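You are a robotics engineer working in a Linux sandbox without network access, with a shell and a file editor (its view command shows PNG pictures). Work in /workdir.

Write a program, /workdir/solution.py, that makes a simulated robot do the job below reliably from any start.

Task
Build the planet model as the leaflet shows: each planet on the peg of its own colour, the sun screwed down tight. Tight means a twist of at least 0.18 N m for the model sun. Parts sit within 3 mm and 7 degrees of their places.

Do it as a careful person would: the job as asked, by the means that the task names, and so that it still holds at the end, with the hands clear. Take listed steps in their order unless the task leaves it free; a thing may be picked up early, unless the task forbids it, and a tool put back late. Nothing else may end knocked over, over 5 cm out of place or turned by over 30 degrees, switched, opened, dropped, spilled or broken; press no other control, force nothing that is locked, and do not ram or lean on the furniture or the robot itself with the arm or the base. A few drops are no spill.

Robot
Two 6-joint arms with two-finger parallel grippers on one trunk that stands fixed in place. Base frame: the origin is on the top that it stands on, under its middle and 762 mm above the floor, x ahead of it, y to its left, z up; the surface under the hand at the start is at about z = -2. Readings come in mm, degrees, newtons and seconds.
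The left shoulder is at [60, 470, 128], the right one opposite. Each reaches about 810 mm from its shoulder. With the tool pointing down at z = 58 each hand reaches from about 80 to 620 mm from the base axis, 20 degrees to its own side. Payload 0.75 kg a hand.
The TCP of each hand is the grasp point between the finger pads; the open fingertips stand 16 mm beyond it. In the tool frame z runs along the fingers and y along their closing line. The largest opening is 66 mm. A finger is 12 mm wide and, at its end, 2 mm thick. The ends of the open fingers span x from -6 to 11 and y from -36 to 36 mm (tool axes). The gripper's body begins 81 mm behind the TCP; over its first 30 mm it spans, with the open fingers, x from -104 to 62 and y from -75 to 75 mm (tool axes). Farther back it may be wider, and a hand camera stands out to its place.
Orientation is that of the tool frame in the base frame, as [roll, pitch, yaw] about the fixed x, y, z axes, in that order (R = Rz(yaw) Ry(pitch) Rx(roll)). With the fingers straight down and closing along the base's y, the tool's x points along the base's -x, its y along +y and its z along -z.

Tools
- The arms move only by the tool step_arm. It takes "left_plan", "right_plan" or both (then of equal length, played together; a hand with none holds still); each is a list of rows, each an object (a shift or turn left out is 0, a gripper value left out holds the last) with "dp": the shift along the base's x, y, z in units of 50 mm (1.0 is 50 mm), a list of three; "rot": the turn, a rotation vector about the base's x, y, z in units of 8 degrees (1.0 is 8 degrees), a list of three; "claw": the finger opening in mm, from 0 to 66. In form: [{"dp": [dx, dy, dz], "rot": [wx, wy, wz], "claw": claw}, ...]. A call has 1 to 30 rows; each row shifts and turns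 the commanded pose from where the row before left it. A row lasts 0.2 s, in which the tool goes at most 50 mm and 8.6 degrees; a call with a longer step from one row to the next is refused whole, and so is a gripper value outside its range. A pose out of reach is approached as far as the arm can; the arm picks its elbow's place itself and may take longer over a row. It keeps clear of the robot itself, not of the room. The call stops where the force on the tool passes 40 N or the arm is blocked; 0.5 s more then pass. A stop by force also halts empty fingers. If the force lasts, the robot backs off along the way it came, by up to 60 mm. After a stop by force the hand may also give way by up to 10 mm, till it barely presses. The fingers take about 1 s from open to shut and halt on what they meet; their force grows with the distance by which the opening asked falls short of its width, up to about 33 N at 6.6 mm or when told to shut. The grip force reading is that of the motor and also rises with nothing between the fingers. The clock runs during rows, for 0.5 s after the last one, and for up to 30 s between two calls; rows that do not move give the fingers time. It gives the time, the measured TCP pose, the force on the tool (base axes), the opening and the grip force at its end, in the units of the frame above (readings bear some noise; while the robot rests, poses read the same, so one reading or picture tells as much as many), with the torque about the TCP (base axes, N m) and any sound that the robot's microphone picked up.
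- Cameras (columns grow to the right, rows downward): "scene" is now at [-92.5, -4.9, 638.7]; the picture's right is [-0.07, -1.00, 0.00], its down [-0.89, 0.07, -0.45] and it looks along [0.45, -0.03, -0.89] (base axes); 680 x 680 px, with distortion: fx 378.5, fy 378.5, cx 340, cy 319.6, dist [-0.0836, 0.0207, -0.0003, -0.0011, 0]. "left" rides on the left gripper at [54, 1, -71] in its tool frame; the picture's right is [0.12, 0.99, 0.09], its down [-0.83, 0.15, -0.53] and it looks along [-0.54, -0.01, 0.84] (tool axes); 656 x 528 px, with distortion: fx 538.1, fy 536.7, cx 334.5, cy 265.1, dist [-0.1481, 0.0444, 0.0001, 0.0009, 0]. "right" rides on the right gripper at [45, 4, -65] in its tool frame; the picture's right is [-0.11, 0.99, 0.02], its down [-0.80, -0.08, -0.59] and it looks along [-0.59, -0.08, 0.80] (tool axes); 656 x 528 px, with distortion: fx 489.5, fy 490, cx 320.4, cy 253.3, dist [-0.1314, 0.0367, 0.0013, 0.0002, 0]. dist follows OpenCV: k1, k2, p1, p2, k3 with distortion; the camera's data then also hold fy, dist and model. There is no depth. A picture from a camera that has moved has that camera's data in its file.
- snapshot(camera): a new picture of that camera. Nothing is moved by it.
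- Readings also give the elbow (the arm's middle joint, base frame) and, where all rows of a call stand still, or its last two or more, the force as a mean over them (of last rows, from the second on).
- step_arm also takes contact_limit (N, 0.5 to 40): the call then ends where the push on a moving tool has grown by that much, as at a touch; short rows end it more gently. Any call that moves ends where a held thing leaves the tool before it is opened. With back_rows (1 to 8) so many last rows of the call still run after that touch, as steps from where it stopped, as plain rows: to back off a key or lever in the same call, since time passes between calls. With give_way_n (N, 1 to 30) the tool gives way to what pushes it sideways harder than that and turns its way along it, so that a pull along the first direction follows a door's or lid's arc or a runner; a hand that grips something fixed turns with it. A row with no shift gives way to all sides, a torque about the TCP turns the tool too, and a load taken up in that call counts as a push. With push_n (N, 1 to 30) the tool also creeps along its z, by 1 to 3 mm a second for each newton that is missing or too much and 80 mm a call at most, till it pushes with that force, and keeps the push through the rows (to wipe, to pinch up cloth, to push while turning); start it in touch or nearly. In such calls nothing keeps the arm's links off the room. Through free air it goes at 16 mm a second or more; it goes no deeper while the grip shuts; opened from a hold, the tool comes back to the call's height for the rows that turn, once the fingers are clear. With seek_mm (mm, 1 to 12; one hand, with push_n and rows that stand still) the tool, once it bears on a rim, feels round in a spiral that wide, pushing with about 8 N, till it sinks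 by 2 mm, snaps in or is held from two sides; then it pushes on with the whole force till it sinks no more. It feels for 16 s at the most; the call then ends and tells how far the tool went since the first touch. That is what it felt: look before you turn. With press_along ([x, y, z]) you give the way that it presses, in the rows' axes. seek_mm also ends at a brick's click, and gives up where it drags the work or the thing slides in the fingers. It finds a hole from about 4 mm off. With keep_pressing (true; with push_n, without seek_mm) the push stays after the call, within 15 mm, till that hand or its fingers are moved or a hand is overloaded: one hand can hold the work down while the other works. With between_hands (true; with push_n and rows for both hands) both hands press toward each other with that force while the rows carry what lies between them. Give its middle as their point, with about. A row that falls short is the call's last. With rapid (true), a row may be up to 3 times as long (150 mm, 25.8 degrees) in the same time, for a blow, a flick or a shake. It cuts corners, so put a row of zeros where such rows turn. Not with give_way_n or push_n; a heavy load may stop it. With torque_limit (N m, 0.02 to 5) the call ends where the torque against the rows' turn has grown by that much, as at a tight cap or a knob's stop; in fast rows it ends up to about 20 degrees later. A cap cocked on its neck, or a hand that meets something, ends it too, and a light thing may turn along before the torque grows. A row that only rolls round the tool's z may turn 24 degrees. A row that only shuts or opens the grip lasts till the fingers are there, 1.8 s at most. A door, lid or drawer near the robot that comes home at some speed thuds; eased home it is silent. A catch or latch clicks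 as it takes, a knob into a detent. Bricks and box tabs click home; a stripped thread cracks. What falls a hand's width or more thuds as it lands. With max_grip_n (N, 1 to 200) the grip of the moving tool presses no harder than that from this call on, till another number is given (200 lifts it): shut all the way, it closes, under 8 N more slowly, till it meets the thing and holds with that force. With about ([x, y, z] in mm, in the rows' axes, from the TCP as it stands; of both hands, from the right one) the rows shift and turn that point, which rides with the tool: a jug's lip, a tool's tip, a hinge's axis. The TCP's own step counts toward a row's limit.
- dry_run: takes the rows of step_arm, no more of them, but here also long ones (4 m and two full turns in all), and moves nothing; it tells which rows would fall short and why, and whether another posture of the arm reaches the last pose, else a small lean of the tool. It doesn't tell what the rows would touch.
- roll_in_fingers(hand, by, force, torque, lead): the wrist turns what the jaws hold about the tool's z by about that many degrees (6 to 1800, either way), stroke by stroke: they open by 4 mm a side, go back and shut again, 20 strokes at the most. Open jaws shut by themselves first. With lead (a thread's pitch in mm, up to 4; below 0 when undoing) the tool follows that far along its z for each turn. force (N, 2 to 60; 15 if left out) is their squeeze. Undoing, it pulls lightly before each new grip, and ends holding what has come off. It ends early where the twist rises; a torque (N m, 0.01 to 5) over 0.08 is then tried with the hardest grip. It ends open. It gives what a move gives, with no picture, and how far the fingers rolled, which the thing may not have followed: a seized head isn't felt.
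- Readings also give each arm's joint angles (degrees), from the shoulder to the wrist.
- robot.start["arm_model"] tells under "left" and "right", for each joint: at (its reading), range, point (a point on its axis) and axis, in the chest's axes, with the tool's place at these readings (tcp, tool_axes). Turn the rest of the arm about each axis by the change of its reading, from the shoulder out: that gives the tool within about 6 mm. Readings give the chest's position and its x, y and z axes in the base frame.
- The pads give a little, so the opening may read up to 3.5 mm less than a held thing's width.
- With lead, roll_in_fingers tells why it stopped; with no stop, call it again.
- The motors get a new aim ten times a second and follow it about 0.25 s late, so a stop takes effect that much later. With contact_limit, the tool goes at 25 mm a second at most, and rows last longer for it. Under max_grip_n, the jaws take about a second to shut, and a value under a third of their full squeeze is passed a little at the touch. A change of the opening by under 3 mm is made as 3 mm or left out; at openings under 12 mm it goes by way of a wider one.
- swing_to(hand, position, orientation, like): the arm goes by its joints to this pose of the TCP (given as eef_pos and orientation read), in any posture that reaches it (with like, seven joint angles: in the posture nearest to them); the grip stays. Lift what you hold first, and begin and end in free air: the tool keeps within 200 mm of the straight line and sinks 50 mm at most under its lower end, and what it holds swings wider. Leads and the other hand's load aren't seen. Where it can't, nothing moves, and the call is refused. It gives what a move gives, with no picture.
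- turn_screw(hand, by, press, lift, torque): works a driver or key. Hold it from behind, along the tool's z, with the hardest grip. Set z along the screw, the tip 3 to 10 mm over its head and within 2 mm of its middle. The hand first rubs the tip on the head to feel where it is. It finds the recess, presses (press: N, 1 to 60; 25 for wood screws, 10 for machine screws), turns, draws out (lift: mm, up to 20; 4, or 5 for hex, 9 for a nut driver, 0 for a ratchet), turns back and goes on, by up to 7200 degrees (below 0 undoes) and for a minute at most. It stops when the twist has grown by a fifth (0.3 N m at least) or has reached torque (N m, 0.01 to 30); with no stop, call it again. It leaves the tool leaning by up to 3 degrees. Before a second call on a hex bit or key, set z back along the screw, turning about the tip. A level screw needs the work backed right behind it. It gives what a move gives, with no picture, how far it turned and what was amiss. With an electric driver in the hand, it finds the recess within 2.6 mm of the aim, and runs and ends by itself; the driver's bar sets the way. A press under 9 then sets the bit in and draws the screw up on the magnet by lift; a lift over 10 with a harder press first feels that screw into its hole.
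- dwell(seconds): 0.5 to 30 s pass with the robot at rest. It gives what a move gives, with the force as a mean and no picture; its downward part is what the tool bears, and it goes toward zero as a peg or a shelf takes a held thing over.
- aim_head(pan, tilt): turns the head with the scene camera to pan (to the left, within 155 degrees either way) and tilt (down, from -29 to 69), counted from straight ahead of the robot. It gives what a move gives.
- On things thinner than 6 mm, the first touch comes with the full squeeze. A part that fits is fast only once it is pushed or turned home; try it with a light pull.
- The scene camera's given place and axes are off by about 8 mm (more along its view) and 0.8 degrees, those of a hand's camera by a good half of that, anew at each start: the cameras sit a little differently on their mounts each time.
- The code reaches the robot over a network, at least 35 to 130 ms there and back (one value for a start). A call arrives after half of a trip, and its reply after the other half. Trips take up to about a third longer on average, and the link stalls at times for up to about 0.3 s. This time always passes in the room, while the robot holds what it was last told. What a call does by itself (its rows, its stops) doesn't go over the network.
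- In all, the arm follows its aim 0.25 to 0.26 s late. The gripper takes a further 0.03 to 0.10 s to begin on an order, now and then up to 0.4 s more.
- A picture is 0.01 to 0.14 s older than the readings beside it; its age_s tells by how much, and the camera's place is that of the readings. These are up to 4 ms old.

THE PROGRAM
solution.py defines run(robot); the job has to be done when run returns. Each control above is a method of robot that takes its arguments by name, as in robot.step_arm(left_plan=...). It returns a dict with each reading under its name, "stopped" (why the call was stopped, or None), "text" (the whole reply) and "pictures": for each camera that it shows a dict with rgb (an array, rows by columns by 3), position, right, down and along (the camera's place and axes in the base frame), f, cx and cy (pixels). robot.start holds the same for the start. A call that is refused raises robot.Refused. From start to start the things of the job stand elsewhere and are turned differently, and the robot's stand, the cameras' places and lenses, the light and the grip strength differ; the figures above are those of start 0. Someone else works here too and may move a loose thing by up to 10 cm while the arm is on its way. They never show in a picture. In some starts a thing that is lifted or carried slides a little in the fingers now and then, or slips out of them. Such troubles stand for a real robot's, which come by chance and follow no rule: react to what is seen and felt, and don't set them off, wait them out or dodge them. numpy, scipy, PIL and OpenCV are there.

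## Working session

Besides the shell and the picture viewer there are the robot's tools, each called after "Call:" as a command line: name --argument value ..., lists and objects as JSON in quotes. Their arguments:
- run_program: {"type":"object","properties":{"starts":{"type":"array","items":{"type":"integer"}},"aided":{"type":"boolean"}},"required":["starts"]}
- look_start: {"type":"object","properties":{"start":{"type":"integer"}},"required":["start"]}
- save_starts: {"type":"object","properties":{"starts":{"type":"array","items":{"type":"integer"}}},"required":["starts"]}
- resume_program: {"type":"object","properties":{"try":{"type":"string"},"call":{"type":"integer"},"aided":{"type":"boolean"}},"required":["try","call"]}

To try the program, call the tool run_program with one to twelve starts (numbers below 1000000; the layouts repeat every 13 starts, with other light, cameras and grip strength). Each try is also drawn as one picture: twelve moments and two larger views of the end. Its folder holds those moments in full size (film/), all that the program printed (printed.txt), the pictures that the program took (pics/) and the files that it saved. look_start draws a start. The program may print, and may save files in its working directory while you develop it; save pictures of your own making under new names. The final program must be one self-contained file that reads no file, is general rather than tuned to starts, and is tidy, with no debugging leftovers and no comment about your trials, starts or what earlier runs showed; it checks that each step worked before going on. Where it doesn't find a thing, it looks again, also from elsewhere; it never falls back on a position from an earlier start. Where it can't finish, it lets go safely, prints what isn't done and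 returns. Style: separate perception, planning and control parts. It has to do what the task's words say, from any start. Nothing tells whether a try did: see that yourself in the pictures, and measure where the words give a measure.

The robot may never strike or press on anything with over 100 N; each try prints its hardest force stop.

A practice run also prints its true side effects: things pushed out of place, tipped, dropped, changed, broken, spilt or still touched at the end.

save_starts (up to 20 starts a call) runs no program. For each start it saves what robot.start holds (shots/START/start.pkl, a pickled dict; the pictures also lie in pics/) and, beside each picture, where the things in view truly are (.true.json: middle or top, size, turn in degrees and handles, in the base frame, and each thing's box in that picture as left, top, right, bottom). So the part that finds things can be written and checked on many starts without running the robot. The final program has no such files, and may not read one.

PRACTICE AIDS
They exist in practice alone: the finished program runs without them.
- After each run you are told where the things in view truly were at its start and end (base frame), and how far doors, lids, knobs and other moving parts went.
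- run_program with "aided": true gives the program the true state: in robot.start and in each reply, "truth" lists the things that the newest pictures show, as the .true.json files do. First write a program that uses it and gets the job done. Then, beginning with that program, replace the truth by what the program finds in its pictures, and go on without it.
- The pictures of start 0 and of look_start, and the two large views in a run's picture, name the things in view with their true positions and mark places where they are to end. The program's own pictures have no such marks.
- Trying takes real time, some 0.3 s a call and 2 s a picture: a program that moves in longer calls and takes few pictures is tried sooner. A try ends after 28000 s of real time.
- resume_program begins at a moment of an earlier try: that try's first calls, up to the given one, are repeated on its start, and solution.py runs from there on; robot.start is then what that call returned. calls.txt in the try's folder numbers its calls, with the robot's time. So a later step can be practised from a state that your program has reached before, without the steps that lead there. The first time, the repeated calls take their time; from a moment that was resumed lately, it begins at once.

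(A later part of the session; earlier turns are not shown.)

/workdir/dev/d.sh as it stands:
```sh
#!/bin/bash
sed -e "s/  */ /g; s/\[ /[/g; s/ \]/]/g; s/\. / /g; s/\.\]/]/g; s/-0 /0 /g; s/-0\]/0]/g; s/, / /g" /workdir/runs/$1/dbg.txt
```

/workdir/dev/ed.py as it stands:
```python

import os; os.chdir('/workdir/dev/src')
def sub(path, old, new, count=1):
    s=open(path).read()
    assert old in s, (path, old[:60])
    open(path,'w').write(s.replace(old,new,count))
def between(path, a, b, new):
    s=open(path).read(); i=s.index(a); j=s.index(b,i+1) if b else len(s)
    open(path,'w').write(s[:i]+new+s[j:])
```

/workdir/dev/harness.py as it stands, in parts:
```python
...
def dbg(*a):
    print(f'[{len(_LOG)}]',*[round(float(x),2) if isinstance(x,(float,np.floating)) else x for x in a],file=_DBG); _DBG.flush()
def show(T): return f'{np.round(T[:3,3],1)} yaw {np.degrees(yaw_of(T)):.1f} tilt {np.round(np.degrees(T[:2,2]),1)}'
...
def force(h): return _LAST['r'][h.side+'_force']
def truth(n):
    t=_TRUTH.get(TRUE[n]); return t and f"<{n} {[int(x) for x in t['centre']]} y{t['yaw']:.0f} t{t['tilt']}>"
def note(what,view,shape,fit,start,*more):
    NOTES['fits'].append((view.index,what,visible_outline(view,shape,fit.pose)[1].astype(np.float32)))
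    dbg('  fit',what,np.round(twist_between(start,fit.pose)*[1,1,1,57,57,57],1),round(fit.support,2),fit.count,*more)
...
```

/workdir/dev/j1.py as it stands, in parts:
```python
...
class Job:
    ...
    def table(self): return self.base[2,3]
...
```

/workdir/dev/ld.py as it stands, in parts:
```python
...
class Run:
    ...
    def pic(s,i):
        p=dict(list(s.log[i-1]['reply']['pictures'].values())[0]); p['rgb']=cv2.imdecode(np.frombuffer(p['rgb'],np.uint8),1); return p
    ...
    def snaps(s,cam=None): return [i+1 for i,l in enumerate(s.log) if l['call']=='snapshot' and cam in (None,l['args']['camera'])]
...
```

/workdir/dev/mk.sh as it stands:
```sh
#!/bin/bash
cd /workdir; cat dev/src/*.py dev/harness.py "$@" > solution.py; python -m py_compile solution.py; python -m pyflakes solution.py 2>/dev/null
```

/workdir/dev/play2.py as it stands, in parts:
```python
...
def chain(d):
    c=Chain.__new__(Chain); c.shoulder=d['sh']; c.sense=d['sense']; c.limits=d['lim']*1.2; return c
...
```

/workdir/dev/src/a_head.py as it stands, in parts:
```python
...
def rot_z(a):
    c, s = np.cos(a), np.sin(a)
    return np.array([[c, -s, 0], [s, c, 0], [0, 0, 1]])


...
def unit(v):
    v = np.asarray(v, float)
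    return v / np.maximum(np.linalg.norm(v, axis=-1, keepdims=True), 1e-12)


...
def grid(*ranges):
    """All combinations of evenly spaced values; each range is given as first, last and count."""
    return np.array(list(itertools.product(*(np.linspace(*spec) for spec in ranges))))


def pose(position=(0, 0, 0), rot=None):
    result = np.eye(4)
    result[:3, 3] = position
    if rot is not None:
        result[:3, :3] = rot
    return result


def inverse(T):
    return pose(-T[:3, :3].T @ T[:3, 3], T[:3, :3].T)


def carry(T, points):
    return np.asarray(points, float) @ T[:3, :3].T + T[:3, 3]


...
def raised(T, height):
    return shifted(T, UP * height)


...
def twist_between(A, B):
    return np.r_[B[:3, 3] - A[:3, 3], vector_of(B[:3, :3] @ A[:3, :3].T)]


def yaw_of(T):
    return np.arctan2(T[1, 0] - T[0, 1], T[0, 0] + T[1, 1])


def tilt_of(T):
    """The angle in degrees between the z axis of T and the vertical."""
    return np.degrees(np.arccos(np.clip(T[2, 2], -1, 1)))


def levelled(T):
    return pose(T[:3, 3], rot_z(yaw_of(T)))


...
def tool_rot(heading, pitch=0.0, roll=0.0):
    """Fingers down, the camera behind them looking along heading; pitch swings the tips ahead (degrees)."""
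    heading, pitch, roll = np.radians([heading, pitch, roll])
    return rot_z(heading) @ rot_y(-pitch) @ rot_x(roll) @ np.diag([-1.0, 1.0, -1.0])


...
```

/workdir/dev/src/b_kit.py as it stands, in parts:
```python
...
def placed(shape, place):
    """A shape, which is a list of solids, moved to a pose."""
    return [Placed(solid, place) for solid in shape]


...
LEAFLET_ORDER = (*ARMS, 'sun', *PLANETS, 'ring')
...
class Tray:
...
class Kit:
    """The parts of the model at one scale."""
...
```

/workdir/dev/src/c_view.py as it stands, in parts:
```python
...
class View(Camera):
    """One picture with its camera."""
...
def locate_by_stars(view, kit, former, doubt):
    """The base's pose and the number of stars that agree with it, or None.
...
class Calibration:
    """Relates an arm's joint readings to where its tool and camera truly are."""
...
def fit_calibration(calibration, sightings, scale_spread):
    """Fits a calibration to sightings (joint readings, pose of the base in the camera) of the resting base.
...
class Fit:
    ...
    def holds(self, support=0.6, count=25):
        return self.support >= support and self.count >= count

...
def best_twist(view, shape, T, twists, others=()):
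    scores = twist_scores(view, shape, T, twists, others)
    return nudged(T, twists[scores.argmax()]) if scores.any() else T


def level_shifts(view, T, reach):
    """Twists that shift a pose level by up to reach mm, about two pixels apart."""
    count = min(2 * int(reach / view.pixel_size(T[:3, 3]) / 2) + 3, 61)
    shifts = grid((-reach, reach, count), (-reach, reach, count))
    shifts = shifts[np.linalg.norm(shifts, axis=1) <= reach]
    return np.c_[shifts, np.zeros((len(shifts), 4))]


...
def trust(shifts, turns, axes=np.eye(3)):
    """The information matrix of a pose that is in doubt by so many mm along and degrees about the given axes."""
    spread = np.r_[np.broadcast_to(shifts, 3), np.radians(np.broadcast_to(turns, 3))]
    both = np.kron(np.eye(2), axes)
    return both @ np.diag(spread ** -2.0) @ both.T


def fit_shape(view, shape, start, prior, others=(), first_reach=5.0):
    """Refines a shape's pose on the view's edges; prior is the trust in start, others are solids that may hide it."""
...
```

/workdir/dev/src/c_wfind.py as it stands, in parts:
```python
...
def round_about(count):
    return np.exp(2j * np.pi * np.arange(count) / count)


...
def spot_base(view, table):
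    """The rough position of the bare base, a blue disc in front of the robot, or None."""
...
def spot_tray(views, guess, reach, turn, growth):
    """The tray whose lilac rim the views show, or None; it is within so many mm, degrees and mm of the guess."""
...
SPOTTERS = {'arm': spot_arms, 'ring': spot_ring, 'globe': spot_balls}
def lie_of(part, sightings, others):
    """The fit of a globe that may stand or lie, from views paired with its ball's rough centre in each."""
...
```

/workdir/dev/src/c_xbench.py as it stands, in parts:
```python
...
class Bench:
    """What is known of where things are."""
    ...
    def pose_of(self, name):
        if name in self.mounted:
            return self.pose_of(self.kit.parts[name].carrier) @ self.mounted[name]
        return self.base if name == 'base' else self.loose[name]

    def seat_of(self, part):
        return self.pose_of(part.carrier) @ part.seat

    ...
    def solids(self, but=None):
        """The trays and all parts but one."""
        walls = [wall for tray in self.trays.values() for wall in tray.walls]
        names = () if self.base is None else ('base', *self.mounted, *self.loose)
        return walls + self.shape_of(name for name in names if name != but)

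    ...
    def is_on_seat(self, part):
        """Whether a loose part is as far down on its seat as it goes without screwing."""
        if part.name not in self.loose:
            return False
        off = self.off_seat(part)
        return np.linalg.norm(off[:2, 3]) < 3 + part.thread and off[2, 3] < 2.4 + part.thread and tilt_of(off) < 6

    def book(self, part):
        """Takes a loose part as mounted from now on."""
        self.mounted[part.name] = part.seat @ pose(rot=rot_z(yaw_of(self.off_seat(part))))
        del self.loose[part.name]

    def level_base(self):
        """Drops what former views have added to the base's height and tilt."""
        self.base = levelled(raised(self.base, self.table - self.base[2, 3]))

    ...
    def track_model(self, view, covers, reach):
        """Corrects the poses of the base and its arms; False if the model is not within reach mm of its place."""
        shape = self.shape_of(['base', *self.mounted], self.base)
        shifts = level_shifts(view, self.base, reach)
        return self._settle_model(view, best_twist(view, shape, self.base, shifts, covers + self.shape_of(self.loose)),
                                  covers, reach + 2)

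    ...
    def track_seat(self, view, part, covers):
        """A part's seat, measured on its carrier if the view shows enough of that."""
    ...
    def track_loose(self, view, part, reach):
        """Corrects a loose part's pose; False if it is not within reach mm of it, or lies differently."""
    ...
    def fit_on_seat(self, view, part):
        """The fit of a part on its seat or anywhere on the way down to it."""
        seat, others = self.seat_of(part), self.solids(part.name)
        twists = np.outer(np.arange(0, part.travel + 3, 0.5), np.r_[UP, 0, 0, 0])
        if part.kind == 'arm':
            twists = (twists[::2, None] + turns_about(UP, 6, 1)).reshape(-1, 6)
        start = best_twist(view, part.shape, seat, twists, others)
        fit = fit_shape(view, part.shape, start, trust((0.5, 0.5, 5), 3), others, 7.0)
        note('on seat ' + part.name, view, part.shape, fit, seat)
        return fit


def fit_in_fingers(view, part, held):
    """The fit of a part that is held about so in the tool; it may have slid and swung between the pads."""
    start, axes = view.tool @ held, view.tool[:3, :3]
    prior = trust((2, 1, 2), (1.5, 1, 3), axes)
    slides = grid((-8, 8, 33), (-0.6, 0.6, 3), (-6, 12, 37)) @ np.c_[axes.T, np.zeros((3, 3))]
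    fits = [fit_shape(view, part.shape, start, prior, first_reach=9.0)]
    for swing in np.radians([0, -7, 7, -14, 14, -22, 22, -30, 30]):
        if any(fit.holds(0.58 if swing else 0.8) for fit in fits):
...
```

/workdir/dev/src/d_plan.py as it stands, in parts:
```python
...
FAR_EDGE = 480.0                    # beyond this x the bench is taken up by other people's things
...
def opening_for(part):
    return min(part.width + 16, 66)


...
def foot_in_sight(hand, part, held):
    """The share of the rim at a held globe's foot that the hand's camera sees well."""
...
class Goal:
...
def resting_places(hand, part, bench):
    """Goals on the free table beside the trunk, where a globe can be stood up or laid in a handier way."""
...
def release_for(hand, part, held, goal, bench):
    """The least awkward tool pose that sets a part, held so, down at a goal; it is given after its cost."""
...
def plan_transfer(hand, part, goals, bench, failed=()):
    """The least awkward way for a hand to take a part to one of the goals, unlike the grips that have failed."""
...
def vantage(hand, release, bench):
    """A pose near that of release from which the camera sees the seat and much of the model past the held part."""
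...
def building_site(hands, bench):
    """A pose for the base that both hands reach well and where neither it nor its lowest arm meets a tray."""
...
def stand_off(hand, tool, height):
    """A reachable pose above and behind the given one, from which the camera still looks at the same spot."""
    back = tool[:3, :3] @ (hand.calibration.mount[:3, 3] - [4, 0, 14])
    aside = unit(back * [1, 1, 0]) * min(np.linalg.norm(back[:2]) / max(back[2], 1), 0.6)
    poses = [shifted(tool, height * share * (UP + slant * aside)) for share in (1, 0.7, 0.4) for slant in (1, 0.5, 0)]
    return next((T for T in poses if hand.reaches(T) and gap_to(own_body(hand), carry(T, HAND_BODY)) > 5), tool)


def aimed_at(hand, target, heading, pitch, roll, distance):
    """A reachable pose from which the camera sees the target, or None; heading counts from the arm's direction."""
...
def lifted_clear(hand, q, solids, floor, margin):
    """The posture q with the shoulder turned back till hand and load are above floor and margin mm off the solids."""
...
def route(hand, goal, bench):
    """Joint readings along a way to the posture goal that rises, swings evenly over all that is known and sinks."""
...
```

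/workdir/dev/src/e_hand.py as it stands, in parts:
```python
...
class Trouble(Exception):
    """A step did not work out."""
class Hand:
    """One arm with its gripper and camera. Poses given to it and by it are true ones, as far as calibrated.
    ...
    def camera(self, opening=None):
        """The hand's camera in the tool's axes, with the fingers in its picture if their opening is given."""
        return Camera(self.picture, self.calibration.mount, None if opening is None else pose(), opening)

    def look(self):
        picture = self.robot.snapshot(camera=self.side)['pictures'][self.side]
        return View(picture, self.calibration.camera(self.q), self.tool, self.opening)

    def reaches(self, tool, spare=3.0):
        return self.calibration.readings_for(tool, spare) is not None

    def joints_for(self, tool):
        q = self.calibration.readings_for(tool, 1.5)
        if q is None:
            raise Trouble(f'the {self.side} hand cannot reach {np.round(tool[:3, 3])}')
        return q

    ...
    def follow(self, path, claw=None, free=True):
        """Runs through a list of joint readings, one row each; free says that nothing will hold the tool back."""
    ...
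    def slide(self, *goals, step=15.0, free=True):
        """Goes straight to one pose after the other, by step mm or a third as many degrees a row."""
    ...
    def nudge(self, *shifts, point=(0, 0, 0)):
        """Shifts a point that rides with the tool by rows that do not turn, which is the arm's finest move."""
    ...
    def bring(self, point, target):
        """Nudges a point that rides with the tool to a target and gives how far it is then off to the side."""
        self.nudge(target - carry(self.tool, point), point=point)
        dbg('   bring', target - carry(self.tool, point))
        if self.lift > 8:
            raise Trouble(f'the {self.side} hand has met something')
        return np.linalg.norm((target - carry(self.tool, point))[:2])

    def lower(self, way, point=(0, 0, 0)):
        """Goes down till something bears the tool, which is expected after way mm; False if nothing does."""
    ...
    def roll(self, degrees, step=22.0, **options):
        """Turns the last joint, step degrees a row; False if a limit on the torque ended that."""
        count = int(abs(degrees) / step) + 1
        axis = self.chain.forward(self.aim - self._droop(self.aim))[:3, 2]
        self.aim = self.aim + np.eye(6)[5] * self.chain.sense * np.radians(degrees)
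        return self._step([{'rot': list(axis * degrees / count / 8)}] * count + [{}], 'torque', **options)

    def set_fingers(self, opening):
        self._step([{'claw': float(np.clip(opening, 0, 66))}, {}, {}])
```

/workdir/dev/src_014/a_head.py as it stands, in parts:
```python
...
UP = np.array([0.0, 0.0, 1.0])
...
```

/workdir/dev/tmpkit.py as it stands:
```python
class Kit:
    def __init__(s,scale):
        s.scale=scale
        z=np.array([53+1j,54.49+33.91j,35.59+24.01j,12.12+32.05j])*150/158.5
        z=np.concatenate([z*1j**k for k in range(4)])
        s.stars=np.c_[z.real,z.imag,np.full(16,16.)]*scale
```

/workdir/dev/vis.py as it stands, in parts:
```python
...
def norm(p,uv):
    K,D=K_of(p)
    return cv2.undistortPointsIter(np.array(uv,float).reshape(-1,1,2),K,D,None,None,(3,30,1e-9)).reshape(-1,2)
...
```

```bash
cd /workdir; dev/d.sh 014_start5 | sed -n '/===== pink/,/===== purple/p' | cut -c1-170 | grep -v -E "bring|lower " | head -60; python - <<'E'
exec(open('dev/ld.py').read())
r=Run('014_start5')
for i in range(143,151):
    l=r.log[i-1]; print(i,l['call'],l['reply'].get('t'),l['reply'].get('left_gripper_width'),l['reply'].get('left_finger_force'),l['reply'].get('left_eef_pos'))
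E
```

```text
[135] ===== pink t 244.6 real 303 cpu 61
[135] plan left 0.5 0.0 h-52p12 h-47p10
[137] fit loose pink [-0.4 0.1 0.4 0.3 1.6 0] 0.91 238
[139] fit loose pink [-0.5 0 -0.1 -0.1 0.6 -0.1] 0.9 212
[145] gripped 21.7 22.52
[146] ROBOT step_arm ['stopped in row 5 (left hand): the held thing left the tool; the commanded pose is now the measured one']
[146] TROUBLE stopped in row 5 (left hand): the held thing left the tool; the commanded pose is now the measured one
[151] found model [217 -58.3 -6.3] yaw -136.8 tilt [0 0.1] 10
[153] fit spot pink [365.1 183 4.1 1.8 -1.6 -89.5] 0.67 319
[153] plan left 0.4 0.0 h-45p11 h-47p10
[155] fit loose pink [-0.4 -0.2 -0.1 -0.4 1.7 -0.2] 0.89 236
[157] fit loose pink [-0.5 0.1 -0.2 0.1 0.6 0.1] 0.88 213
[163] gripped 21.7 22.52
[165] fit held pink [0.8 0.4 -0.4 0.3 0.5 0.3] 0.84 171 1
[165] deliver 0.1 0.0 h-47p11
[167] fit held pink [0 0.2 0 0.8 -0.1 -0.3] 0.81 171 1
[167] fit model [-0.2 -0.3 0 0 -0.2 0.1] 0.72 426 8
[170] fit held pink [0 0 -0.1 0.1 -0.1 0] 0.82 171 1
[170] fit model [0 -0.2 0.3 0.1 0.1 -0.1] 0.69 437 None
[174] lowered [2.11 0.77 37.65] 7.2
[178] fit held pink [0 0 0 0 0 0] 0.81 171 1
[178] fit model [-0.2 0.3 -0.4 0 0 -0.1] 0.69 436 None
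[182] lowered [-0.33 0.73 32.38] 3.81
[186] fit held pink [0 0 0 0 0 0] 0.8 171 1
[186] fit model [0 0.1 0.1 0.1 0.1 0.1] 0.71 434 5
[190] lowered [-0.23 -0.2 34.52] 5.79
[194] fit held pink [0 0 0 0 0 0] 0.8 171 1
[194] fit model [0.2 -0.1 0.1 -0.1 -0.1 -0.1] 0.7 438 None
[198] lowered [0.83 1.71 33.31] 6.49
[202] fit held pink [0 0 0 0.1 0 0] 0.8 171 1
[202] fit model [-0.2 -0.3 -0.1 0 0 0] 0.69 439 None
[207] lowered [0.82 -0.2 26.56] 4.41
[210] wiggled [-0.03 0.15 20.62] 7.71
[213] wiggled [-0.04 0.09 8.34] 4.7
[218] fit model [0.2 0.2 0.4 0 0 0.1] 0.7 541 6
[218] fit on seat pink [0.1 0.5 0.3 0.1 -0.4 0.8] 0.79 235
[218] RESULT pink [-0.5 0.1 0.3] yaw 0.9 tilt [0.1 -0.3] <pink [212 -63 46] y-91 t0> <base [212 -57 31] y-134 t0>
[218] ===== purple t 363.9 real 454 cpu 74
143 step_arm 259.1 39.1 0.1 [358.0, 183.1, 30.1]
144 step_arm 260.1 39.1 0.1 [357.7, 183.1, 29.7]
145 step_arm 261.7 21.7 32.7 [357.5, 182.9, 29.6]
146 step_arm 263.5 0.0 25.4 [358.2, 183.8, 58.1]
147 step_arm 264.7 0.0 25.6 [358.4, 184.0, 58.1]
148 step_arm 266.1 8.0 0.0 [358.5, 184.1, 58.1]
149 step_arm 268.5 8.0 0.0 [362.0, 182.4, 180.6]
150 step_arm 271.4 65.7 0.0 [198.7, -10.2, 199.8]
```

```bash
cd /workdir; cat > dev/src/f_job.py <<'E'


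class Crew:
    """The two hands; only one of them at a time leaves its own side of the bench."""

    def __init__(self, robot, bench):
        self.robot, self.bench = robot, bench
        self.hands = self.left, self.right = Hand(robot, 'left'), Hand(robot, 'right')
        self.out = list(self.hands)

    @property
    def holder(self):
        return next((hand for hand in self.hands if hand.part), None)

    @property
    def free(self):
        """The empty hands, first the one that is out."""
        return sorted((hand for hand in self.hands if not hand.part), key=lambda hand: hand not in self.out)

    def park(self, but=None):
        for hand in [hand for hand in self.out if hand is not but]:
            tool = pose([280, 0.96 * hand.chain.shoulder[1], 230], tool_rot(0))
            hand.follow(route(hand, hand.joints_for(tool), self.bench))
            self.out.remove(hand)

    def go(self, hand, tool, claw=None):
        self.park(but=hand)
        self.out = [hand]
        hand.follow(route(hand, hand.joints_for(tool), self.bench), claw)

    def view_of(self, hand, target, heading=0, pitch=-12, roll=0, distance=320):
        """A hand's picture of the target, or None if it can't get there."""
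        tool = aimed_at(hand, target, heading, pitch, roll, distance)
        if tool is None:
            return None
        q = lifted_clear(hand, hand.joints_for(tool), self.bench.solids(), self.bench.table + 100, 25)
        self.go(hand, hand.calibration.tool(q), None if hand.part else 66)
        return hand.look()

    def overviews(self):
        """Pictures from the head, turned further and further round, with both hands out of the way."""
        self.park()
        yield View(self.robot.snapshot(camera='scene')['pictures']['scene'])
        for pan, tilt in ((0, 55), (-25, 60), (25, 60)):
            self.robot.aim_head(pan=pan, tilt=tilt)
            yield View(self.robot.snapshot(camera='scene')['pictures']['scene'])


class Scout:
    """Moves the cameras to find things."""

    # Heading, pitch, roll and distance of the views that calibrate a hand.
    STAR_VIEWS = ((0, 5, 0, 300), (-65, 0, 0, 240), (-30, -15, 0, 230), (0, 0, 20, 250),
                  (65, 0, 0, 240), (30, -15, 0, 230), (0, 0, -20, 250), (0, 20, 0, 300))

    def __init__(self, crew):
        self.crew, self.bench = crew, crew.bench

    def get_bearings(self):
        """Finds the base and the trays roughly."""
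        guesses = {'left': Tray(pose([320, 200, 0]), 242, 19), 'right': Tray(pose([320, -360, 0]), 234, 12)}
        for view in self.crew.overviews():
            trays = {side: spot_tray([view], guess, 140, 36, 21) for side, guess in guesses.items()}
            base = spot_base(view, self.bench.table)
            if base is not None and all(trays.values()):
                self.bench.base, self.bench.trays = pose(base, rot_z(-np.pi / 2)), trays
                return
        raise Trouble('the base and the two trays are not all in sight')

    def _glance_at_base(self):
        for view in self.crew.overviews():
            base = spot_base(view, self.bench.table)
            if base is not None:
                self.bench.base = pose(base, self.bench.base[:3, :3])
                return
        raise Trouble('the base is not in sight')

    def calibrate(self, hand, scale_spread):
        """Calibrates a hand on the base's stars and gives the views that it took."""
        bench, sightings, views, blind = self.bench, [], [], 0
        for manner in self.STAR_VIEWS * 4:
            view = self.crew.view_of(hand, bench.base[:3, 3] + 10 * UP, *manner)
            found = view and locate_by_stars(view, bench.kit, bench.base, (50, 1))
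            blind = 0 if found else blind + 1
            if not found:
                if blind % 3 == 0:
                    self._glance_at_base()
                continue
            if np.linalg.norm((found[0] - bench.base)[:2, 3]) > 30:
                sightings, views = [], []
            bench.base = levelled(found[0])
            sightings.append((hand.q, inverse(view.camera) @ found[0]))
            views.append(view)
            if len(sightings) < len(self.STAR_VIEWS):
                continue
            calibration, base, factor, misses = fit_calibration(hand.calibration, sightings, scale_spread)
            dbg('calib', hand.side, misses, show(base), factor * bench.kit.scale, np.degrees(calibration.values[:10]))
            if misses.max() < 1.1:
                hand.calibration, bench.base, bench.kit = calibration, base, Kit(factor * bench.kit.scale)
                for view, (q, _) in zip(views, sightings):
                    view.camera = calibration.camera(q)
                return views
            worst = 0 if misses.argmax() < 3 else misses.argmax()
            del sightings[worst], views[worst]
        raise Trouble(f'the {hand.side} hand could not be calibrated')

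    def measure_tray(self, side, views):
        guess = self.bench.trays[side]
        guess.place[2, 3] = self.bench.table
        self.bench.trays[side] = spot_tray(views, guess, 45, 4, 21) or guess
        dbg('tray', side, show(self.bench.trays[side].place), self.bench.trays[side].length, 'was', show(guess.place))

    def find_model(self):
        """Finds the model anew, first where it was and then round about."""
        bench = self.bench
        for hand in self.crew.free:
            for aside, heading in zip([0, 0, 0, *90 * round_about(4)], itertools.cycle((0, 50, -50))):
                view = self.crew.view_of(hand, bench.base[:3, 3] + [aside.real, aside.imag, 0], heading, -12, 0, 300)
                if view and bench.find_model(view):
                    dbg('found model', show(bench.base), truth('base'))
                    return
            if not bench.mounted:
                self._glance_at_base()
        raise Trouble('the model cannot be made out')

    def _spot(self, view, kind, decoys=()):
        parts = [part for part in self.bench.kit.parts.values()
                 if part.kind == kind and part.name not in self.bench.mounted]
        found = SPOTTERS[kind](view, parts, self.bench.table, self.bench.solids() + list(decoys))
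        for name, fit in found.items():
            note('spot ' + name, view, self.bench.kit.parts[name].shape, fit, pose())
        return {name: fit for name, fit in found.items() if fit.pose[0, 3] < FAR_EDGE}

    def survey(self, hand, kinds):
        """Finds the parts of these kinds in the tray on a hand's side."""
        tray, views = self.bench.trays[hand.side].place, []
        away = tray[:3, 3] - hand.chain.shoulder
        heading = np.degrees(yaw_of(tray) - np.arctan2(away[1], away[0]))
        wanted = {part.name for part in self.bench.kit.parts.values() if part.kind in kinds}
        for offset in ((20, 30, 15), (20, -30, 15), (-40, 0, 15), (70, 0, 15)):
            view = self.crew.view_of(hand, carry(tray, offset), heading)
            if view is None:
                continue
            views.append(view)
            for kind in {self.bench.kit.parts[name].kind for name in wanted - self.bench.loose.keys()}:
                for name, fit in self._spot(view, kind).items():
                    self.bench.loose.setdefault(name, fit.pose)
            if len(views) > 1 and wanted <= self.bench.loose.keys():
                break
        self.measure_tray(hand.side, views)

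    def search(self, part, near):
        """Looks for a part: on its seat if it was last seen there, then further and further from that place."""
        bench = self.bench
        if np.linalg.norm((near - bench.seat_of(part)[:3, 3])[:2]) < 30 and self._look_at_seat(part):
            return
        near = np.array([min(near[0], FAR_EDGE - 50), near[1], bench.table + 15])
        spots = sorted(grid((30, FAR_EDGE - 50, 4), (-500, 340, 8), (near[2], near[2], 1)),
                       key=lambda spot: np.linalg.norm(spot - near))
        decoys = []
        for spot, heading in zip([near] * 3 + spots, itertools.cycle((0, 55, -55))):
            hand = self.crew.left if spot[1] > (80 if part.kind == 'globe' else -100) else self.crew.right
            view = self.crew.view_of(hand, spot, heading)
            found = self._spot(view, part.kind, decoys) if view else {}
            fit = found.pop(part.name, None)
            bench.loose.update({name: other.pose for name, other in found.items() if other.support > 0.55})
            if fit and part.kind == 'globe':
                decoys += placed(part.shape[:1], fit.pose)
                fit = self._examine(hand, part, fit.pose[:3, 3])
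            if fit:
                bench.loose[part.name] = fit.pose
                dbg('found', part.name, show(fit.pose), truth(part.name))
                return
        raise Trouble(f'the {part.name} is nowhere to be seen')

    def _look_at_seat(self, part):
        """Whether a part is seen on its seat or on the way down to it."""
        for heading in (-40, 40):
            view = self.crew.view_of(self.crew.free[0], self.bench.seat_of(part)[:3, 3], heading, 5, 0, 230)
            if view and self.bench.track_model(view, [], 8) and self.bench.find_on_seat(view, part):
                return True
        return False

    def _examine(self, hand, part, centre):
        """The fit of a globe from near views, or None if there is no such globe."""
        sightings = []
        for heading, pitch in ((-60, -5), (60, -5), (0, -25), (0, 15)):
            view = self.crew.view_of(hand, centre, heading, pitch, 0, 200)
            fit = view and self._spot(view, 'globe').get(part.name)
            if fit and np.linalg.norm(fit.pose[:3, 3] - centre) < 40:
                sightings.append((view, fit.pose[:3, 3]))
            if len(sightings) == 2:
                break
        if not sightings:
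            return None
        fit = lie_of(part, sightings, self.bench.solids())
        note('lie ' + part.name, sightings[-1][0], part.shape, fit, pose(), tilt_of(fit.pose))
        return fit if fit.holds(0.5) else None

    def strays(self):
        """The mounted planets and ring that are not seen on their seats."""
        bench = self.bench
        self.find_model()
        fits = {name: [] for name in bench.mounted if bench.kit.parts[name].carrier != 'base'}
        for heading in (-55, 55):
            view = self.crew.view_of(self.crew.free[0], bench.base[:3, 3] + 60 * UP, heading, -5, 0, 290)
            if view and bench.track_model(view, [], 10):
                for name in fits:
                    fits[name].append(bench.fit_on_seat(view, bench.kit.parts[name]))
        return [name for name, seen in fits.items()
                if any(fit.count > 60 for fit in seen) and not any(fit.holds(0.4) for fit in seen)]


class Fitter:
    """Takes parts and puts them in their places."""

    # Where round the measured place one try after the other aims, in mm along and across the line of sight.
    AIMS = ((0, 0), (0, 0), (1.1, 0), (-1.1, 0), (0, 1.1), (0, -1.1))
    STROKE = 160.0          # how far the last joint turns to either side, in degrees
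    TIGHT = 0.3             # N m; 0.18 at least is asked for

    def __init__(self, crew, scout):
        self.crew, self.scout, self.bench = crew, scout, crew.bench
        self.failed_grips = []

    def _close_on(self, hand, part, grip):
        """Comes down to a grip from above and shuts the fingers on the part."""
        pads = np.array([3.0, 0, 10])
        hand.slide(raised(grip, 20), raised(grip, 8), step=12)
        for height in (3, 0):
            hand.bring(pads, carry(grip, pads) + height * UP)
        self._shut(hand, part)

    @staticmethod
    def _shut(hand, part):
        hand.set_fingers(0)
        dbg('gripped', hand.opening, part.width)
        if not part.width - 5 < hand.opening < part.width + 2:
            hand.set_fingers(opening_for(part))
            raise Trouble(f'the fingers did not get hold of the {part.name}')

    def _let_go(self, hand, rise):
        """Eases off, opens the fingers and rises clear of the part."""
        part = hand.part
        self.bench.loose[part.name] = hand.tool @ hand.held
        if hand.pressing > 1:
            hand.nudge((hand.pressing - 1) * UP)
        hand.part = None
        hand.set_fingers(part.width + 9)
        hand.slide(raised(hand.tool, rise), step=10)

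    def move_base(self):
        """Sets the base down where both hands can work on it."""
        bench, hand, part = self.bench, self.crew.right, self.bench.kit.parts['base']
        site = building_site(self.crew.hands, bench)
        transfer = plan_transfer(hand, part, [Goal(site, True)], bench)
        dbg('site', show(site), transfer.cost)
        if transfer.hand is None:
            raise Trouble('the base is out of reach')
        held = inverse(transfer.grip) @ bench.base
        self.crew.go(hand, stand_off(hand, raised(transfer.grip, 35), 30), 30)
        if not bench.track_model(hand.look(), [], 7):
            raise Trouble('the base is not where it was')
        hand.slide(raised(bench.base @ inverse(held), 45))
        self._close_on(hand, part, bench.base @ inverse(held))
        hand.slide(raised(hand.tool, 20), step=5, free=False)
        hand.slide(raised(transfer.release, 20), step=12, free=False)
        hand.slide(transfer.release, step=5, free=False)
        bench.base = site
        hand.set_fingers(30)
        hand.slide(raised(transfer.release, 60))
        self.scout.find_model()
        miss = twist_between(site, bench.base)
        if np.linalg.norm(miss[:2]) > 12 or abs(miss[5]) > 0.2 or tilt_of(bench.base) > 2.5:
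            raise Trouble('the base did not come to rest where it should')

    def _goals(self, hand, part):
        goals = [Goal(self.bench.seat_of(part), True)]
        return goals + resting_places(hand, part, self.bench) if part.kind == 'globe' else goals

    def take(self, part):
        """Picks up a loose part and gives the hand that holds it."""
        bench = self.bench
        transfer = min((plan_transfer(hand, part, self._goals(hand, part), bench, self.failed_grips)
                        for hand in self.crew.hands), key=lambda transfer: transfer.cost)
        if transfer.cost > 90:
            raise Trouble(f'there is no way to get at the {part.name}')
        hand, held = transfer.hand, inverse(transfer.grip) @ bench.loose[part.name]
        dbg('plan', hand.side, round(transfer.cost, 1), transfer.goal.penalty, manner(transfer.grip), manner(transfer.release))
        self.failed_grips.append(transfer.grip)
        self.crew.go(hand, stand_off(hand, transfer.grip, 85), opening_for(part))
        self._track(hand, part, 18)
        hand.slide(stand_off(hand, bench.loose[part.name] @ inverse(held), 30 + part.foot / 2))
        self._track(hand, part, 5)
        self._close_on(hand, part, bench.loose[part.name] @ inverse(held))
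        self.failed_grips.clear()
        off_seat = bench.off_seat(part)[:3, 3]
        threaded = np.linalg.norm(off_seat[:2]) < 6
        hand.part, hand.held = part, inverse(hand.tool) @ bench.loose.pop(part.name)
        hand.slide(raised(hand.tool, max(30, threaded * (part.travel - off_seat[2] + 8))), step=8, free=not threaded)
        self._check_grip(hand, hand.look())
        return hand

    def _track(self, hand, part, reach):
        if not self.bench.track_loose(hand.look(), part, reach):
            raise Trouble(f'the {part.name} is not as it was')

    @staticmethod
    def _check_grip(hand, view):
        fit = fit_in_fingers(view, hand.part, hand.held)
        if hand.opening < hand.part.width / 2 or not fit.holds(0.4):
            raise Trouble(f'the {hand.part.name} cannot be made out between the fingers')
        hand.held = inverse(hand.tool) @ fit.pose

    def deliver(self, hand):
        """Puts what a hand holds on its seat, or sets it down for a better grip."""
        bench, part = self.bench, hand.part
        options = [(*release_for(hand, part, hand.held, goal, bench), goal) for goal in self._goals(hand, part)]
        cost, release, goal = min(options, key=lambda option: option[0])
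        dbg('deliver', round(cost, 1), goal.penalty, manner(release))
        if not np.isfinite(cost):
            raise Trouble(f'the {part.name} cannot be brought to its place as it is held')
        if not goal.final:
            self._set_down(hand, release)
            return
        self._thread(hand, release)
        self._let_go(hand, part.travel + 10)
        hand.slide(stand_off(hand, hand.tool, 25))
        view = hand.look()
        bench.track_model(view, [], 6)
        if not bench.find_on_seat(view, part):
            raise Trouble(f'the {part.name} is not seen on its seat')
        dbg('RESULT', part.name, show(bench.off_seat(part)), truth(part.name), truth('base'))

    def lay_aside(self, hand):
        """Sets what a hand holds down on the free table."""
        options = [release_for(hand, hand.part, hand.held, goal, self.bench)
                   for goal in resting_places(hand, hand.part, self.bench)]
        self._set_down(hand, min(options, key=lambda option: option[0])[1])

    def _set_down(self, hand, release):
        self.crew.go(hand, raised(release, 30))
        hand.slide(raised(release, 10), step=8)
        hand.lower(8) or hand.lower(10)
        self._let_go(hand, 45)

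    def _sight(self, hand, reach):
        """Measures the held part and its seat in one picture; gives the seat, or None if the model doesn't show."""
        view = hand.look()
        self._check_grip(hand, view)
        if self.bench.track_model(view, hand.load, reach):
            return self.bench.track_seat(view, hand.part, hand.load)
        return None

    def _thread(self, hand, release):
        """Slides the held part onto its carrier as far as it goes."""
        part = hand.part
        sight = unit(release[:3, 0] * [1, 1, 0])

        def mouth():
            return carry(hand.held, -part.foot * UP)

        def height():
            return carry(inverse(seat) @ hand.tool, mouth())[2] + part.foot

        self.crew.go(hand, vantage(hand, release, self.bench))
        self.bench.level_base()
        seat = self._sight(hand, 8)
        if seat is None:
            raise Trouble('the model is not where it was')
        for along, across in self.AIMS:
            spin = 0 if part.kind == 'arm' else yaw_of(inverse(seat) @ release @ hand.held)
            above = seat @ pose(part.travel * UP, rot_z(spin)) @ inverse(hand.held)
            hand.slide(raised(above, 14), raised(above, 6), step=8)
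            seat = next(T for T in (self._sight(hand, 3), seat) if T is not None)
            hover = carry(seat, (part.travel - part.foot) * UP) + along * sight + across * np.cross(UP, sight)
            hand.bring(mouth(), hover + 2.5 * UP)
            for _ in range(3):
                if hand.bring(mouth(), hover) < 0.55:
                    break
            borne = hand.lower(3.5, mouth()) or hand.lower(height() - part.thread, mouth())
            dbg('lowered', carry(inverse(seat) @ hand.tool, mouth()) + part.foot * UP, 'of', part.travel, borne)
            if borne and height() < part.travel - 5.5:
                for _ in range(2):
                    if height() > part.thread + 1.8:
                        ring = 2.2 * np.r_[0, round_about(6), 1, 0]
                        hand.nudge(*np.diff(np.c_[ring.real, ring.imag, 0 * ring.real], axis=0), point=mouth())
                        hand.lower(height() - part.thread, mouth())
                        dbg('wiggled', carry(inverse(seat) @ hand.tool, mouth()) + part.foot * UP, hand.pressing)
                return
            hand.nudge((hand.pressing + part.travel - height() + 4) * UP, point=mouth())
        raise Trouble(f'the {part.name} does not go on')

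    def _sight_ball(self, hand, part):
        view, at = hand.look(), self.bench.loose[part.name]
        start = best_twist(view, part.shape[:1], at, level_shifts(view, at, 8))
        fit = fit_shape(view, part.shape[:1], start, trust(4, 1), first_reach=12.0)
        note('ball', view, part.shape[:1], fit, at, fit.pose[:3, 3] - self.bench.seat_of(part)[:3, 3], truth('sun'), truth('base'))
        if not fit.holds():
            raise Trouble(f'the {part.name} has left its stud')
        self.bench.loose[part.name] = fit.pose
        return fit.pose[:3, 3]

    def screw(self, part):
        """Screws the sun, which stands on its stud, down tight; a push from above keeps the base from turning."""
        hand, middle = self.crew.free[0], np.array([0.0, 0.0, -2.0])

        def grip(centre):
            away = centre - hand.chain.shoulder
            rot = tool_rot(np.degrees(np.arctan2(away[1], away[0])) + self.STROKE)
            return pose(centre - rot @ middle, rot)

        self.crew.go(hand, raised(grip(self.bench.loose[part.name][:3, 3]), 45), 66)
        centre = self._sight_ball(hand, part)
        self._close_on(hand, part, grip(centre))
        for _ in range(12):
            dbg('before', hand.roll_angle, hand.twist, force(hand), show(hand.tool))
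            snug = not hand.roll(self.STROKE - hand.roll_angle, 11.1, torque_limit=0.12, push_n=6)
            dbg('after', hand.roll_angle, hand.twist, force(hand), show(hand.tool))
            tight = snug and self._tighten(hand)
            hand.set_fingers(66)
            dbg('opened', hand.roll_angle, hand.twist, force(hand), show(hand.tool))
            if tight:
                break
            hand.roll(-self.STROKE - hand.roll_angle)
            centre = np.r_[centre[:2], self._sight_ball(hand, part)[2]]
            hand.slide(raised(grip(centre), 8), grip(centre), step=8)
            hand.bring(middle, centre)
            self._shut(hand, part)
        else:
            raise Trouble('the sun does not come tight')
        self._sight_ball(hand, part)
        hand.slide(raised(hand.tool, 55))

    def _tighten(self, hand):
        """Bears down on the sun and turns it in small steps; False if the wrist's end comes before it is tight."""
        hand.lower(0)
        while hand.twist < self.TIGHT:
            if hand.roll_angle > self.STROKE + 10:
                hand.nudge(hand.pressing * UP)
                return False
            hand.roll(3)
            dbg('tighten', hand.roll_angle, hand.twist, force(hand), show(hand.tool))
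        hand.nudge(hand.pressing * UP)
        return True


class Job:
    """Goes through the leaflet's steps and deals with what goes wrong."""

    TRIES = 6

    def __init__(self, robot):
        self.bench = Bench()
        self.crew = Crew(robot, self.bench)
        self.scout = Scout(self.crew)
        self.fitter = Fitter(self.crew, self.scout)
        self.last_seen = {}

    def prepare(self):
        """Calibrates both hands into one frame, brings the base near and finds the parts."""
        bench, crew, scout = self.bench, self.crew, self.scout
        scout.get_bearings()
        views = scout.calibrate(crew.right, 0.03)
        bench.table = bench.base[2, 3]
        scout.measure_tray('left', views)
        for tries_left in reversed(range(4)):
            try:
                self.fitter.move_base()
                break
            except Trouble as trouble:
                if not tries_left:
                    raise
                self._recover(trouble)
        scout.survey(crew.right, ['globe'])
        scout.find_model()
        by_right = levelled(bench.base)
        scout.calibrate(crew.left, 0.004)
        if np.linalg.norm((by_right - bench.base)[:3, 3]) > 20:
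            by_left = bench.base
            crew.view_of(crew.right, by_left[:3, 3])
            scout.find_model()
            by_right, bench.base = levelled(bench.base), by_left
        by_right[2, 3] = bench.table
        crew.left.calibration.frame, bench.base = by_right @ inverse(bench.base), by_right
        scout.survey(crew.left, ['arm', 'ring'])

    def _lose(self, name):
        """Forgets where a part is, so that it will be searched for."""
        self.last_seen[name] = self.bench.pose_of(name)[:3, 3]
        self.bench.loose.pop(name, None)
        self.bench.mounted.pop(name, None)

    def _recover(self, trouble):
        """Draws the working hand back, sees whether it still holds its part, and finds the model again."""
        print(f'Trying again: {trouble}.')
        dbg('TROUBLE', trouble)
        for hand in self.crew.out:
            if hand.part:
                hand.set_fingers(0)
                if hand.opening < 4:
                    self.last_seen[hand.part.name], hand.part = hand.tool[:3, 3], None
            if not hand.part:
                hand.set_fingers(hand.opening + 8)
            heights = np.linspace(max(self.bench.table + 180 - hand.tool[2, 3], 0), 0, 5, endpoint=False)
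            top = next((raised(hand.tool, rise) for rise in heights if hand.reaches(raised(hand.tool, rise))), None)
            if top is not None:
                hand.slide(top, free=False)
        self.scout.find_model()

    def mount(self, name):
        """Mounts one part; gives up after some tries and then leaves the hands empty."""
        bench, crew, part = self.bench, self.crew, self.bench.kit.parts[name]
        tray = bench.trays['right' if part.kind == 'globe' else 'left']
        for tries in range(self.TRIES):
            try:
                if crew.holder and tries % 3 == 0:
                    self.fitter.lay_aside(crew.holder)
                if not crew.holder and name not in bench.loose:
                    self.scout.search(part, self.last_seen.get(name, tray.place[:3, 3]))
                if not bench.is_on_seat(part):
                    self.fitter.deliver(crew.holder or self.fitter.take(part))
                if bench.is_on_seat(part):
                    self._secure(part)
                    return
            except Trouble as trouble:
                if name in bench.loose:
                    self._lose(name)
                self._recover(trouble)
        if crew.holder:
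            self.fitter.lay_aside(crew.holder)

    def _secure(self, part):
        if part.thread:
            self.fitter.screw(part)
        self.bench.book(part)
        if part.thread:
            self.scout.find_model()

    def build(self):
        for _ in range(3):
            for name in self.to_do():
                if self.bench.kit.parts[name].carrier in ('base', *self.bench.mounted):
                    self.mount(name)
                if self.bench.kit.parts[name].carrier == 'base' and name not in self.bench.mounted:
                    return
            strays = self.scout.strays()
            for name in reversed(list(self.bench.mounted)):
                if {name, self.bench.kit.parts[name].carrier} & set(strays):
                    self._lose(name)
            if not self.to_do():
                return

    def to_do(self):
        return [name for name in LEAFLET_ORDER if name not in self.bench.mounted]

    def finish(self):
        if self.crew.holder:
            self.fitter.lay_aside(self.crew.holder)
        self.crew.park()


def run(robot):
    job = Job(robot)
    try:
        job.prepare()
        job.build()
    except Trouble as trouble:
        print(f'Giving up: {trouble}.')
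    try:
        job.finish()
    except Trouble as trouble:
        print(f'The hands are not clear: {trouble}.')
    print(f'Not done: {", ".join(job.to_do())}.' if job.to_do() else 'The planet model is built.')
E
python - <<'E'
exec(open('/workdir/dev/ed.py').read())
sub('c_xbench.py','''        note('on seat ' + part.name, view, part.shape, fit, seat)
        return fit
''','''        note('on seat ' + part.name, view, part.shape, fit, seat)
        return fit

    def find_on_seat(self, view, part):
        """Notes a part's pose if the view shows it on its seat or on the way down to it."""
        fit = self.fit_on_seat(view, part)
        found = fit.holds(0.5, 50) and np.linalg.norm((fit.pose - self.seat_of(part))[:2, 3]) < 3 + part.thread
        if found:
            self.loose[part.name] = fit.pose
        return found
''')
E
dev/mk.sh; echo ok; tail -c 200 dev/src/e_hand.py | cat -A | tail -3
```

```text
ok
    def set_fingers(self, opening):$
        self._step([{'claw': float(np.clip(opening, 0, 66))}, {}, {}])$
$
```

```bash
cd /workdir; cat >> dev/ld.py <<'E'
import time
QUIET=[False]
def dbg(*a):
    if not QUIET[0]: print(*a)
def note(what,view,shape,fit,start,*more): dbg('  fit',what,np.round(twist_between(start,fit.pose)*[1,1,1,57,57,57],1),round(fit.support,2),fit.count,*more)
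def show(T): return f'{np.round(T[:3,3],1)} yaw {np.degrees(yaw_of(T)):.1f} tilt {np.round(np.degrees(T[:2,2]),1)}'
def manner(T): return f'h{np.degrees(np.arctan2(-T[0,1],T[1,1])):.0f}p{np.degrees(np.arctan2(-T[2,0],-T[2,2])):.0f}'
def truth(n): return ''
class _Fake:
    def __init__(s,start): s.start=start
def job_at(r,k):
    """the job as it was when its k-th part was begun"""
    S=r.notes['states'][k]; st=dict(r.start); st.setdefault('arm_model',S['model'])
    st['pictures']=dict(st['pictures'])
    for side in ('left','right'):
        if side not in st['pictures']: st['pictures'][side]=r.pic(r.snaps(side)[0])
    j=Job(_Fake(st))
    b=j.bench; b.kit=Kit(S['scale']); b.table=S['table']; b.base=S['base']; b.loose=dict(S['loose']); b.mounted=dict(S['mounted']); b.trays={k:Tray(*v) for k,v in S['trays'].items()}
    for h,(v,m,f,a) in zip(j.crew.hands,S['hands']): h.calibration=Calibration(h.chain,m,v); h.calibration.frame=f; h.aim=h.q=a
    j.call=S['call']
    return j
E
cat > /tmp/t1.py <<'E'
exec(open('/workdir/dev/ld.py').read())
for n in (0,5,7,11):
    r=Run(f'014_start{n}'); j=job_at(r,0); b=j.bench
    print('== start',n,show(b.base))
    for name in LEAFLET_ORDER:
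        p=b.kit.parts[name]; t0=time.time()
        if name not in b.loose: print(name,'not seen'); b.mounted[name]=p.seat; continue
        t=min((plan_transfer(h,p,j.fitter._goals(h,p),b) for h in j.crew.hands),key=lambda t:t.cost)
        h=t.hand; t1=time.time()
        h.part=p; h.held=inverse(t.grip)@b.loose[name]; h.opening=p.width-2
        at=b.loose.pop(name)
        v=vantage(h,t.release,b)
        print(f'{name:8s}',h.side,round(t.cost,1),t.goal.penalty,manner(t.grip),manner(t.release),'foot',p.kind=='globe' and round(foot_in_sight(h,p,h.held),2),'vant',np.round(v[:3,3]-t.release[:3,3]-p.travel*UP),f'{t1-t0:.1f} {time.time()-t1:.1f}')
        h.part=None; b.mounted[name]=p.seat
E
python /tmp/t1.py
```

```text
== start 0 [234.2  -4.7   0.7] yaw -136.4 tilt [0. 0.]
white    left 3.5 0.0 h178p2 h-46p-0 foot False vant [20. 19. 14.] 0.2 0.1
orange   left 2.8 0.0 h94p0 h-46p-0 foot False vant [20. 19. 14.] 0.2 0.2
pink     left 3.4 0.0 h43p1 h-136p-0 foot False vant [-11. -10.  14.] 0.1 0.3
purple   left 14.8 0.0 h45p22 h-46p20 foot False vant [ 0.  0. 14.] 0.1 0.4
sun      right 2.9 0.0 h60p17 h74p17 foot 0.5 vant [-31.  -6.  14.] 0.9 0.5
mercury  right 0.7 0.0 h15p6 h-1p6 foot 0.5 vant [ 1. 28. 14.] 1.0 0.5
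venus    right 0.8 0.0 h90p6 h149p6 foot 0.5 vant [ 0.  0. 14.] 0.7 0.6
earth    right 4.4 0.0 h-90p6 h-46p6 foot 0.5 vant [ 0.  0. 14.] 1.3 0.4
mars     right 1.0 0.0 h60p12 h74p12 foot 0.52 vant [ 0.  0. 14.] 0.7 0.6
jupiter  right 1.2 0.0 h-0p17 h59p17 foot 0.38 vant [-32.   2.  14.] 0.9 0.6
saturn   right 3.0 0.0 h180p22 h59p22 foot 0.42 vant [ 0.  0. 14.] 1.2 0.6
uranus   right 2.6 0.0 h60p6 h74p6 foot 0.38 vant [-35. -21.  38.] 1.7 0.5
neptune  right 3.3 0.0 h105p6 h74p6 foot 0.4 vant [ 0.  0. 14.] 1.3 0.8
ring     left 17.6 0.0 h-30p20 h-76p20 foot False vant [ 0.  0. 14.] 1.1 1.0
== start 5 [216.6 -58.4  -6.4] yaw -136.7 tilt [0. 0.]
white    left 2.7 0.0 h-7p10 h-47p10 foot False vant [ 0.  0. 14.] 0.2 0.1
orange   left 3.0 0.0 h83p10 h-47p10 foot False vant [20. 19. 14.] 0.2 0.2
pink     left 2.5 0.0 h-52p12 h-47p10 foot False vant [ 0.  0. 14.] 0.1 0.4
purple   left 7.5 0.0 h-142p-1 h-47p-0 foot False vant [ 10. -11.  14.] 0.1 0.4
sun      right 2.6 0.0 h60p12 h73p12 foot 0.46 vant [-31.  -6.  14.] 1.0 0.5
mercury  right 1.6 0.0 h-105p6 h-2p6 foot 0.52 vant [ 1. 28. 14.] 1.1 0.6
venus    right 2.5 0.0 h-60p6 h-2p6 foot 0.52 vant [ 0.  0. 14.] 1.2 0.5
earth    right 1.4 0.0 h-0p6 h-47p6 foot 0.52 vant [ 0.  0. 14.] 1.3 0.6
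mars     right 0.1 0.0 h-0p6 h58p6 foot 0.52 vant [ 0.  0. 14.] 0.5 0.6
jupiter  right 0.5 0.0 h15p12 h58p12 foot 0.29 vant [ 0.  0. 14.] 0.9 0.6
saturn   right 2.0 0.0 h-75p17 h73p17 foot 0.33 vant [ 0.  0. 14.] 1.3 0.6
uranus   right 2.0 0.0 h60p6 h88p6 foot 0.42 vant [-28. -14.  38.] 0.7 0.6
neptune  right 0.1 0.0 h30p6 h73p6 foot 0.44 vant [ 0.  0. 14.] 0.7 0.7
ring     left 7.9 0.0 h-90p0 h-77p-0 foot False vant [  3. -15.  14.] 1.1 1.0
== start 7 [233.6 -15.   -0.6] yaw -137.5 tilt [0. 0.]
white    left 3.3 0.0 h-170p0 h-47p0 foot False vant [ 10. -11.  14.] 0.2 0.1
orange   left 3.1 0.0 h12p1 h-137p0 foot False vant [-11. -10.  14.] 0.2 0.2
pink     left 2.1 0.0 h-37p1 h-47p-0 foot False vant [ 10. -11.  14.] 0.1 0.4
purple   left 4.5 0.0 h-129p-1 h-47p0 foot False vant [ 10. -11.  14.] 0.1 0.5
sun      right 1.2 0.0 h60p6 h73p6 foot 0.35 vant [ 0.  0. 14.] 1.0 0.6
mercury  right 0.7 0.0 h-15p6 h-2p6 foot 0.52 vant [ 1. 28. 14.] 1.0 0.6
venus    right 0.8 0.0 h45p6 h148p6 foot 0.52 vant [ 0.  0. 14.] 1.0 0.6
earth    right 2.4 0.0 h-45p6 h-47p6 foot 0.52 vant [ 0.  0. 14.] 1.5 0.5
mars     right 1.0 0.0 h60p6 h73p6 foot 0.52 vant [ 0.  0. 14.] 0.8 0.6
jupiter  right 0.3 0.0 h15p12 h58p12 foot 0.42 vant [ 0.  0. 14.] 0.7 0.7
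saturn   right 0.5 0.0 h15p12 h73p12 foot 0.29 vant [ 0.  0. 14.] 0.8 0.6
uranus   right 1.4 0.0 h45p6 h73p6 foot 0.5 vant [-31.  -6.  38.] 1.0 0.6
neptune  right 0.1 0.0 h30p6 h73p6 foot 0.52 vant [ 0.  0. 14.] 0.6 0.7
ring     left 14.2 0.0 h-30p20 h-77p20 foot False vant [  3. -15.  14.] 1.0 1.1
== start 11 [217.6 -69.   -6.1] yaw -137.0 tilt [0. 0.]
white    left 3.8 0.0 h-170p9 h-47p10 foot False vant [ 0.  0. 14.] 0.2 0.1
orange   left 1.9 0.0 h-83p10 h-47p10 foot False vant [20. 19. 14.] 0.1 0.2
pink     left 5.1 0.0 h40p10 h-137p10 foot False vant [ 0.  0. 14.] 0.1 0.3
purple   left 19.4 0.0 h-151p9 h-47p10 foot False vant [ 0.  0. 14.] 0.1 0.5
sun      right 3.9 0.0 h60p17 h73p17 foot 0.5 vant [ 0.  0. 14.] 1.0 0.6
mercury  right 2.4 0.0 h-0p17 h13p17 foot 0.52 vant [-15.  -3.  14.] 1.0 0.7
venus    right 0.6 0.0 h15p6 h-2p6 foot 0.52 vant [15. -1. 14.] 1.4 0.6
earth    right 1.4 0.0 h-30p6 h-47p6 foot 0.52 vant [ 0.  0. 14.] 1.5 0.7
mars     right 0.1 0.0 h30p6 h73p6 foot 0.52 vant [ 0.  0. 14.] 0.7 0.7
jupiter  right 0.3 0.0 h30p12 h58p12 foot 0.35 vant [ 0.  0. 14.] 1.2 0.7
saturn   right 1.5 0.0 h-15p17 h73p17 foot 0.4 vant [ 0.  0. 14.] 1.4 0.6
uranus   right 9.5 0.0 h-30p28 h133p28 foot 0.52 vant [ 0.  0. 14.] 0.9 0.7
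neptune  right 0.1 0.0 h30p6 h73p6 foot 0.5 vant [ 0.  0. 14.] 0.9 0.8
ring     left 7.4 0.0 h-30p30 h-92p30 foot False vant [ 0.  0. 14.] 1.2 1.0
```

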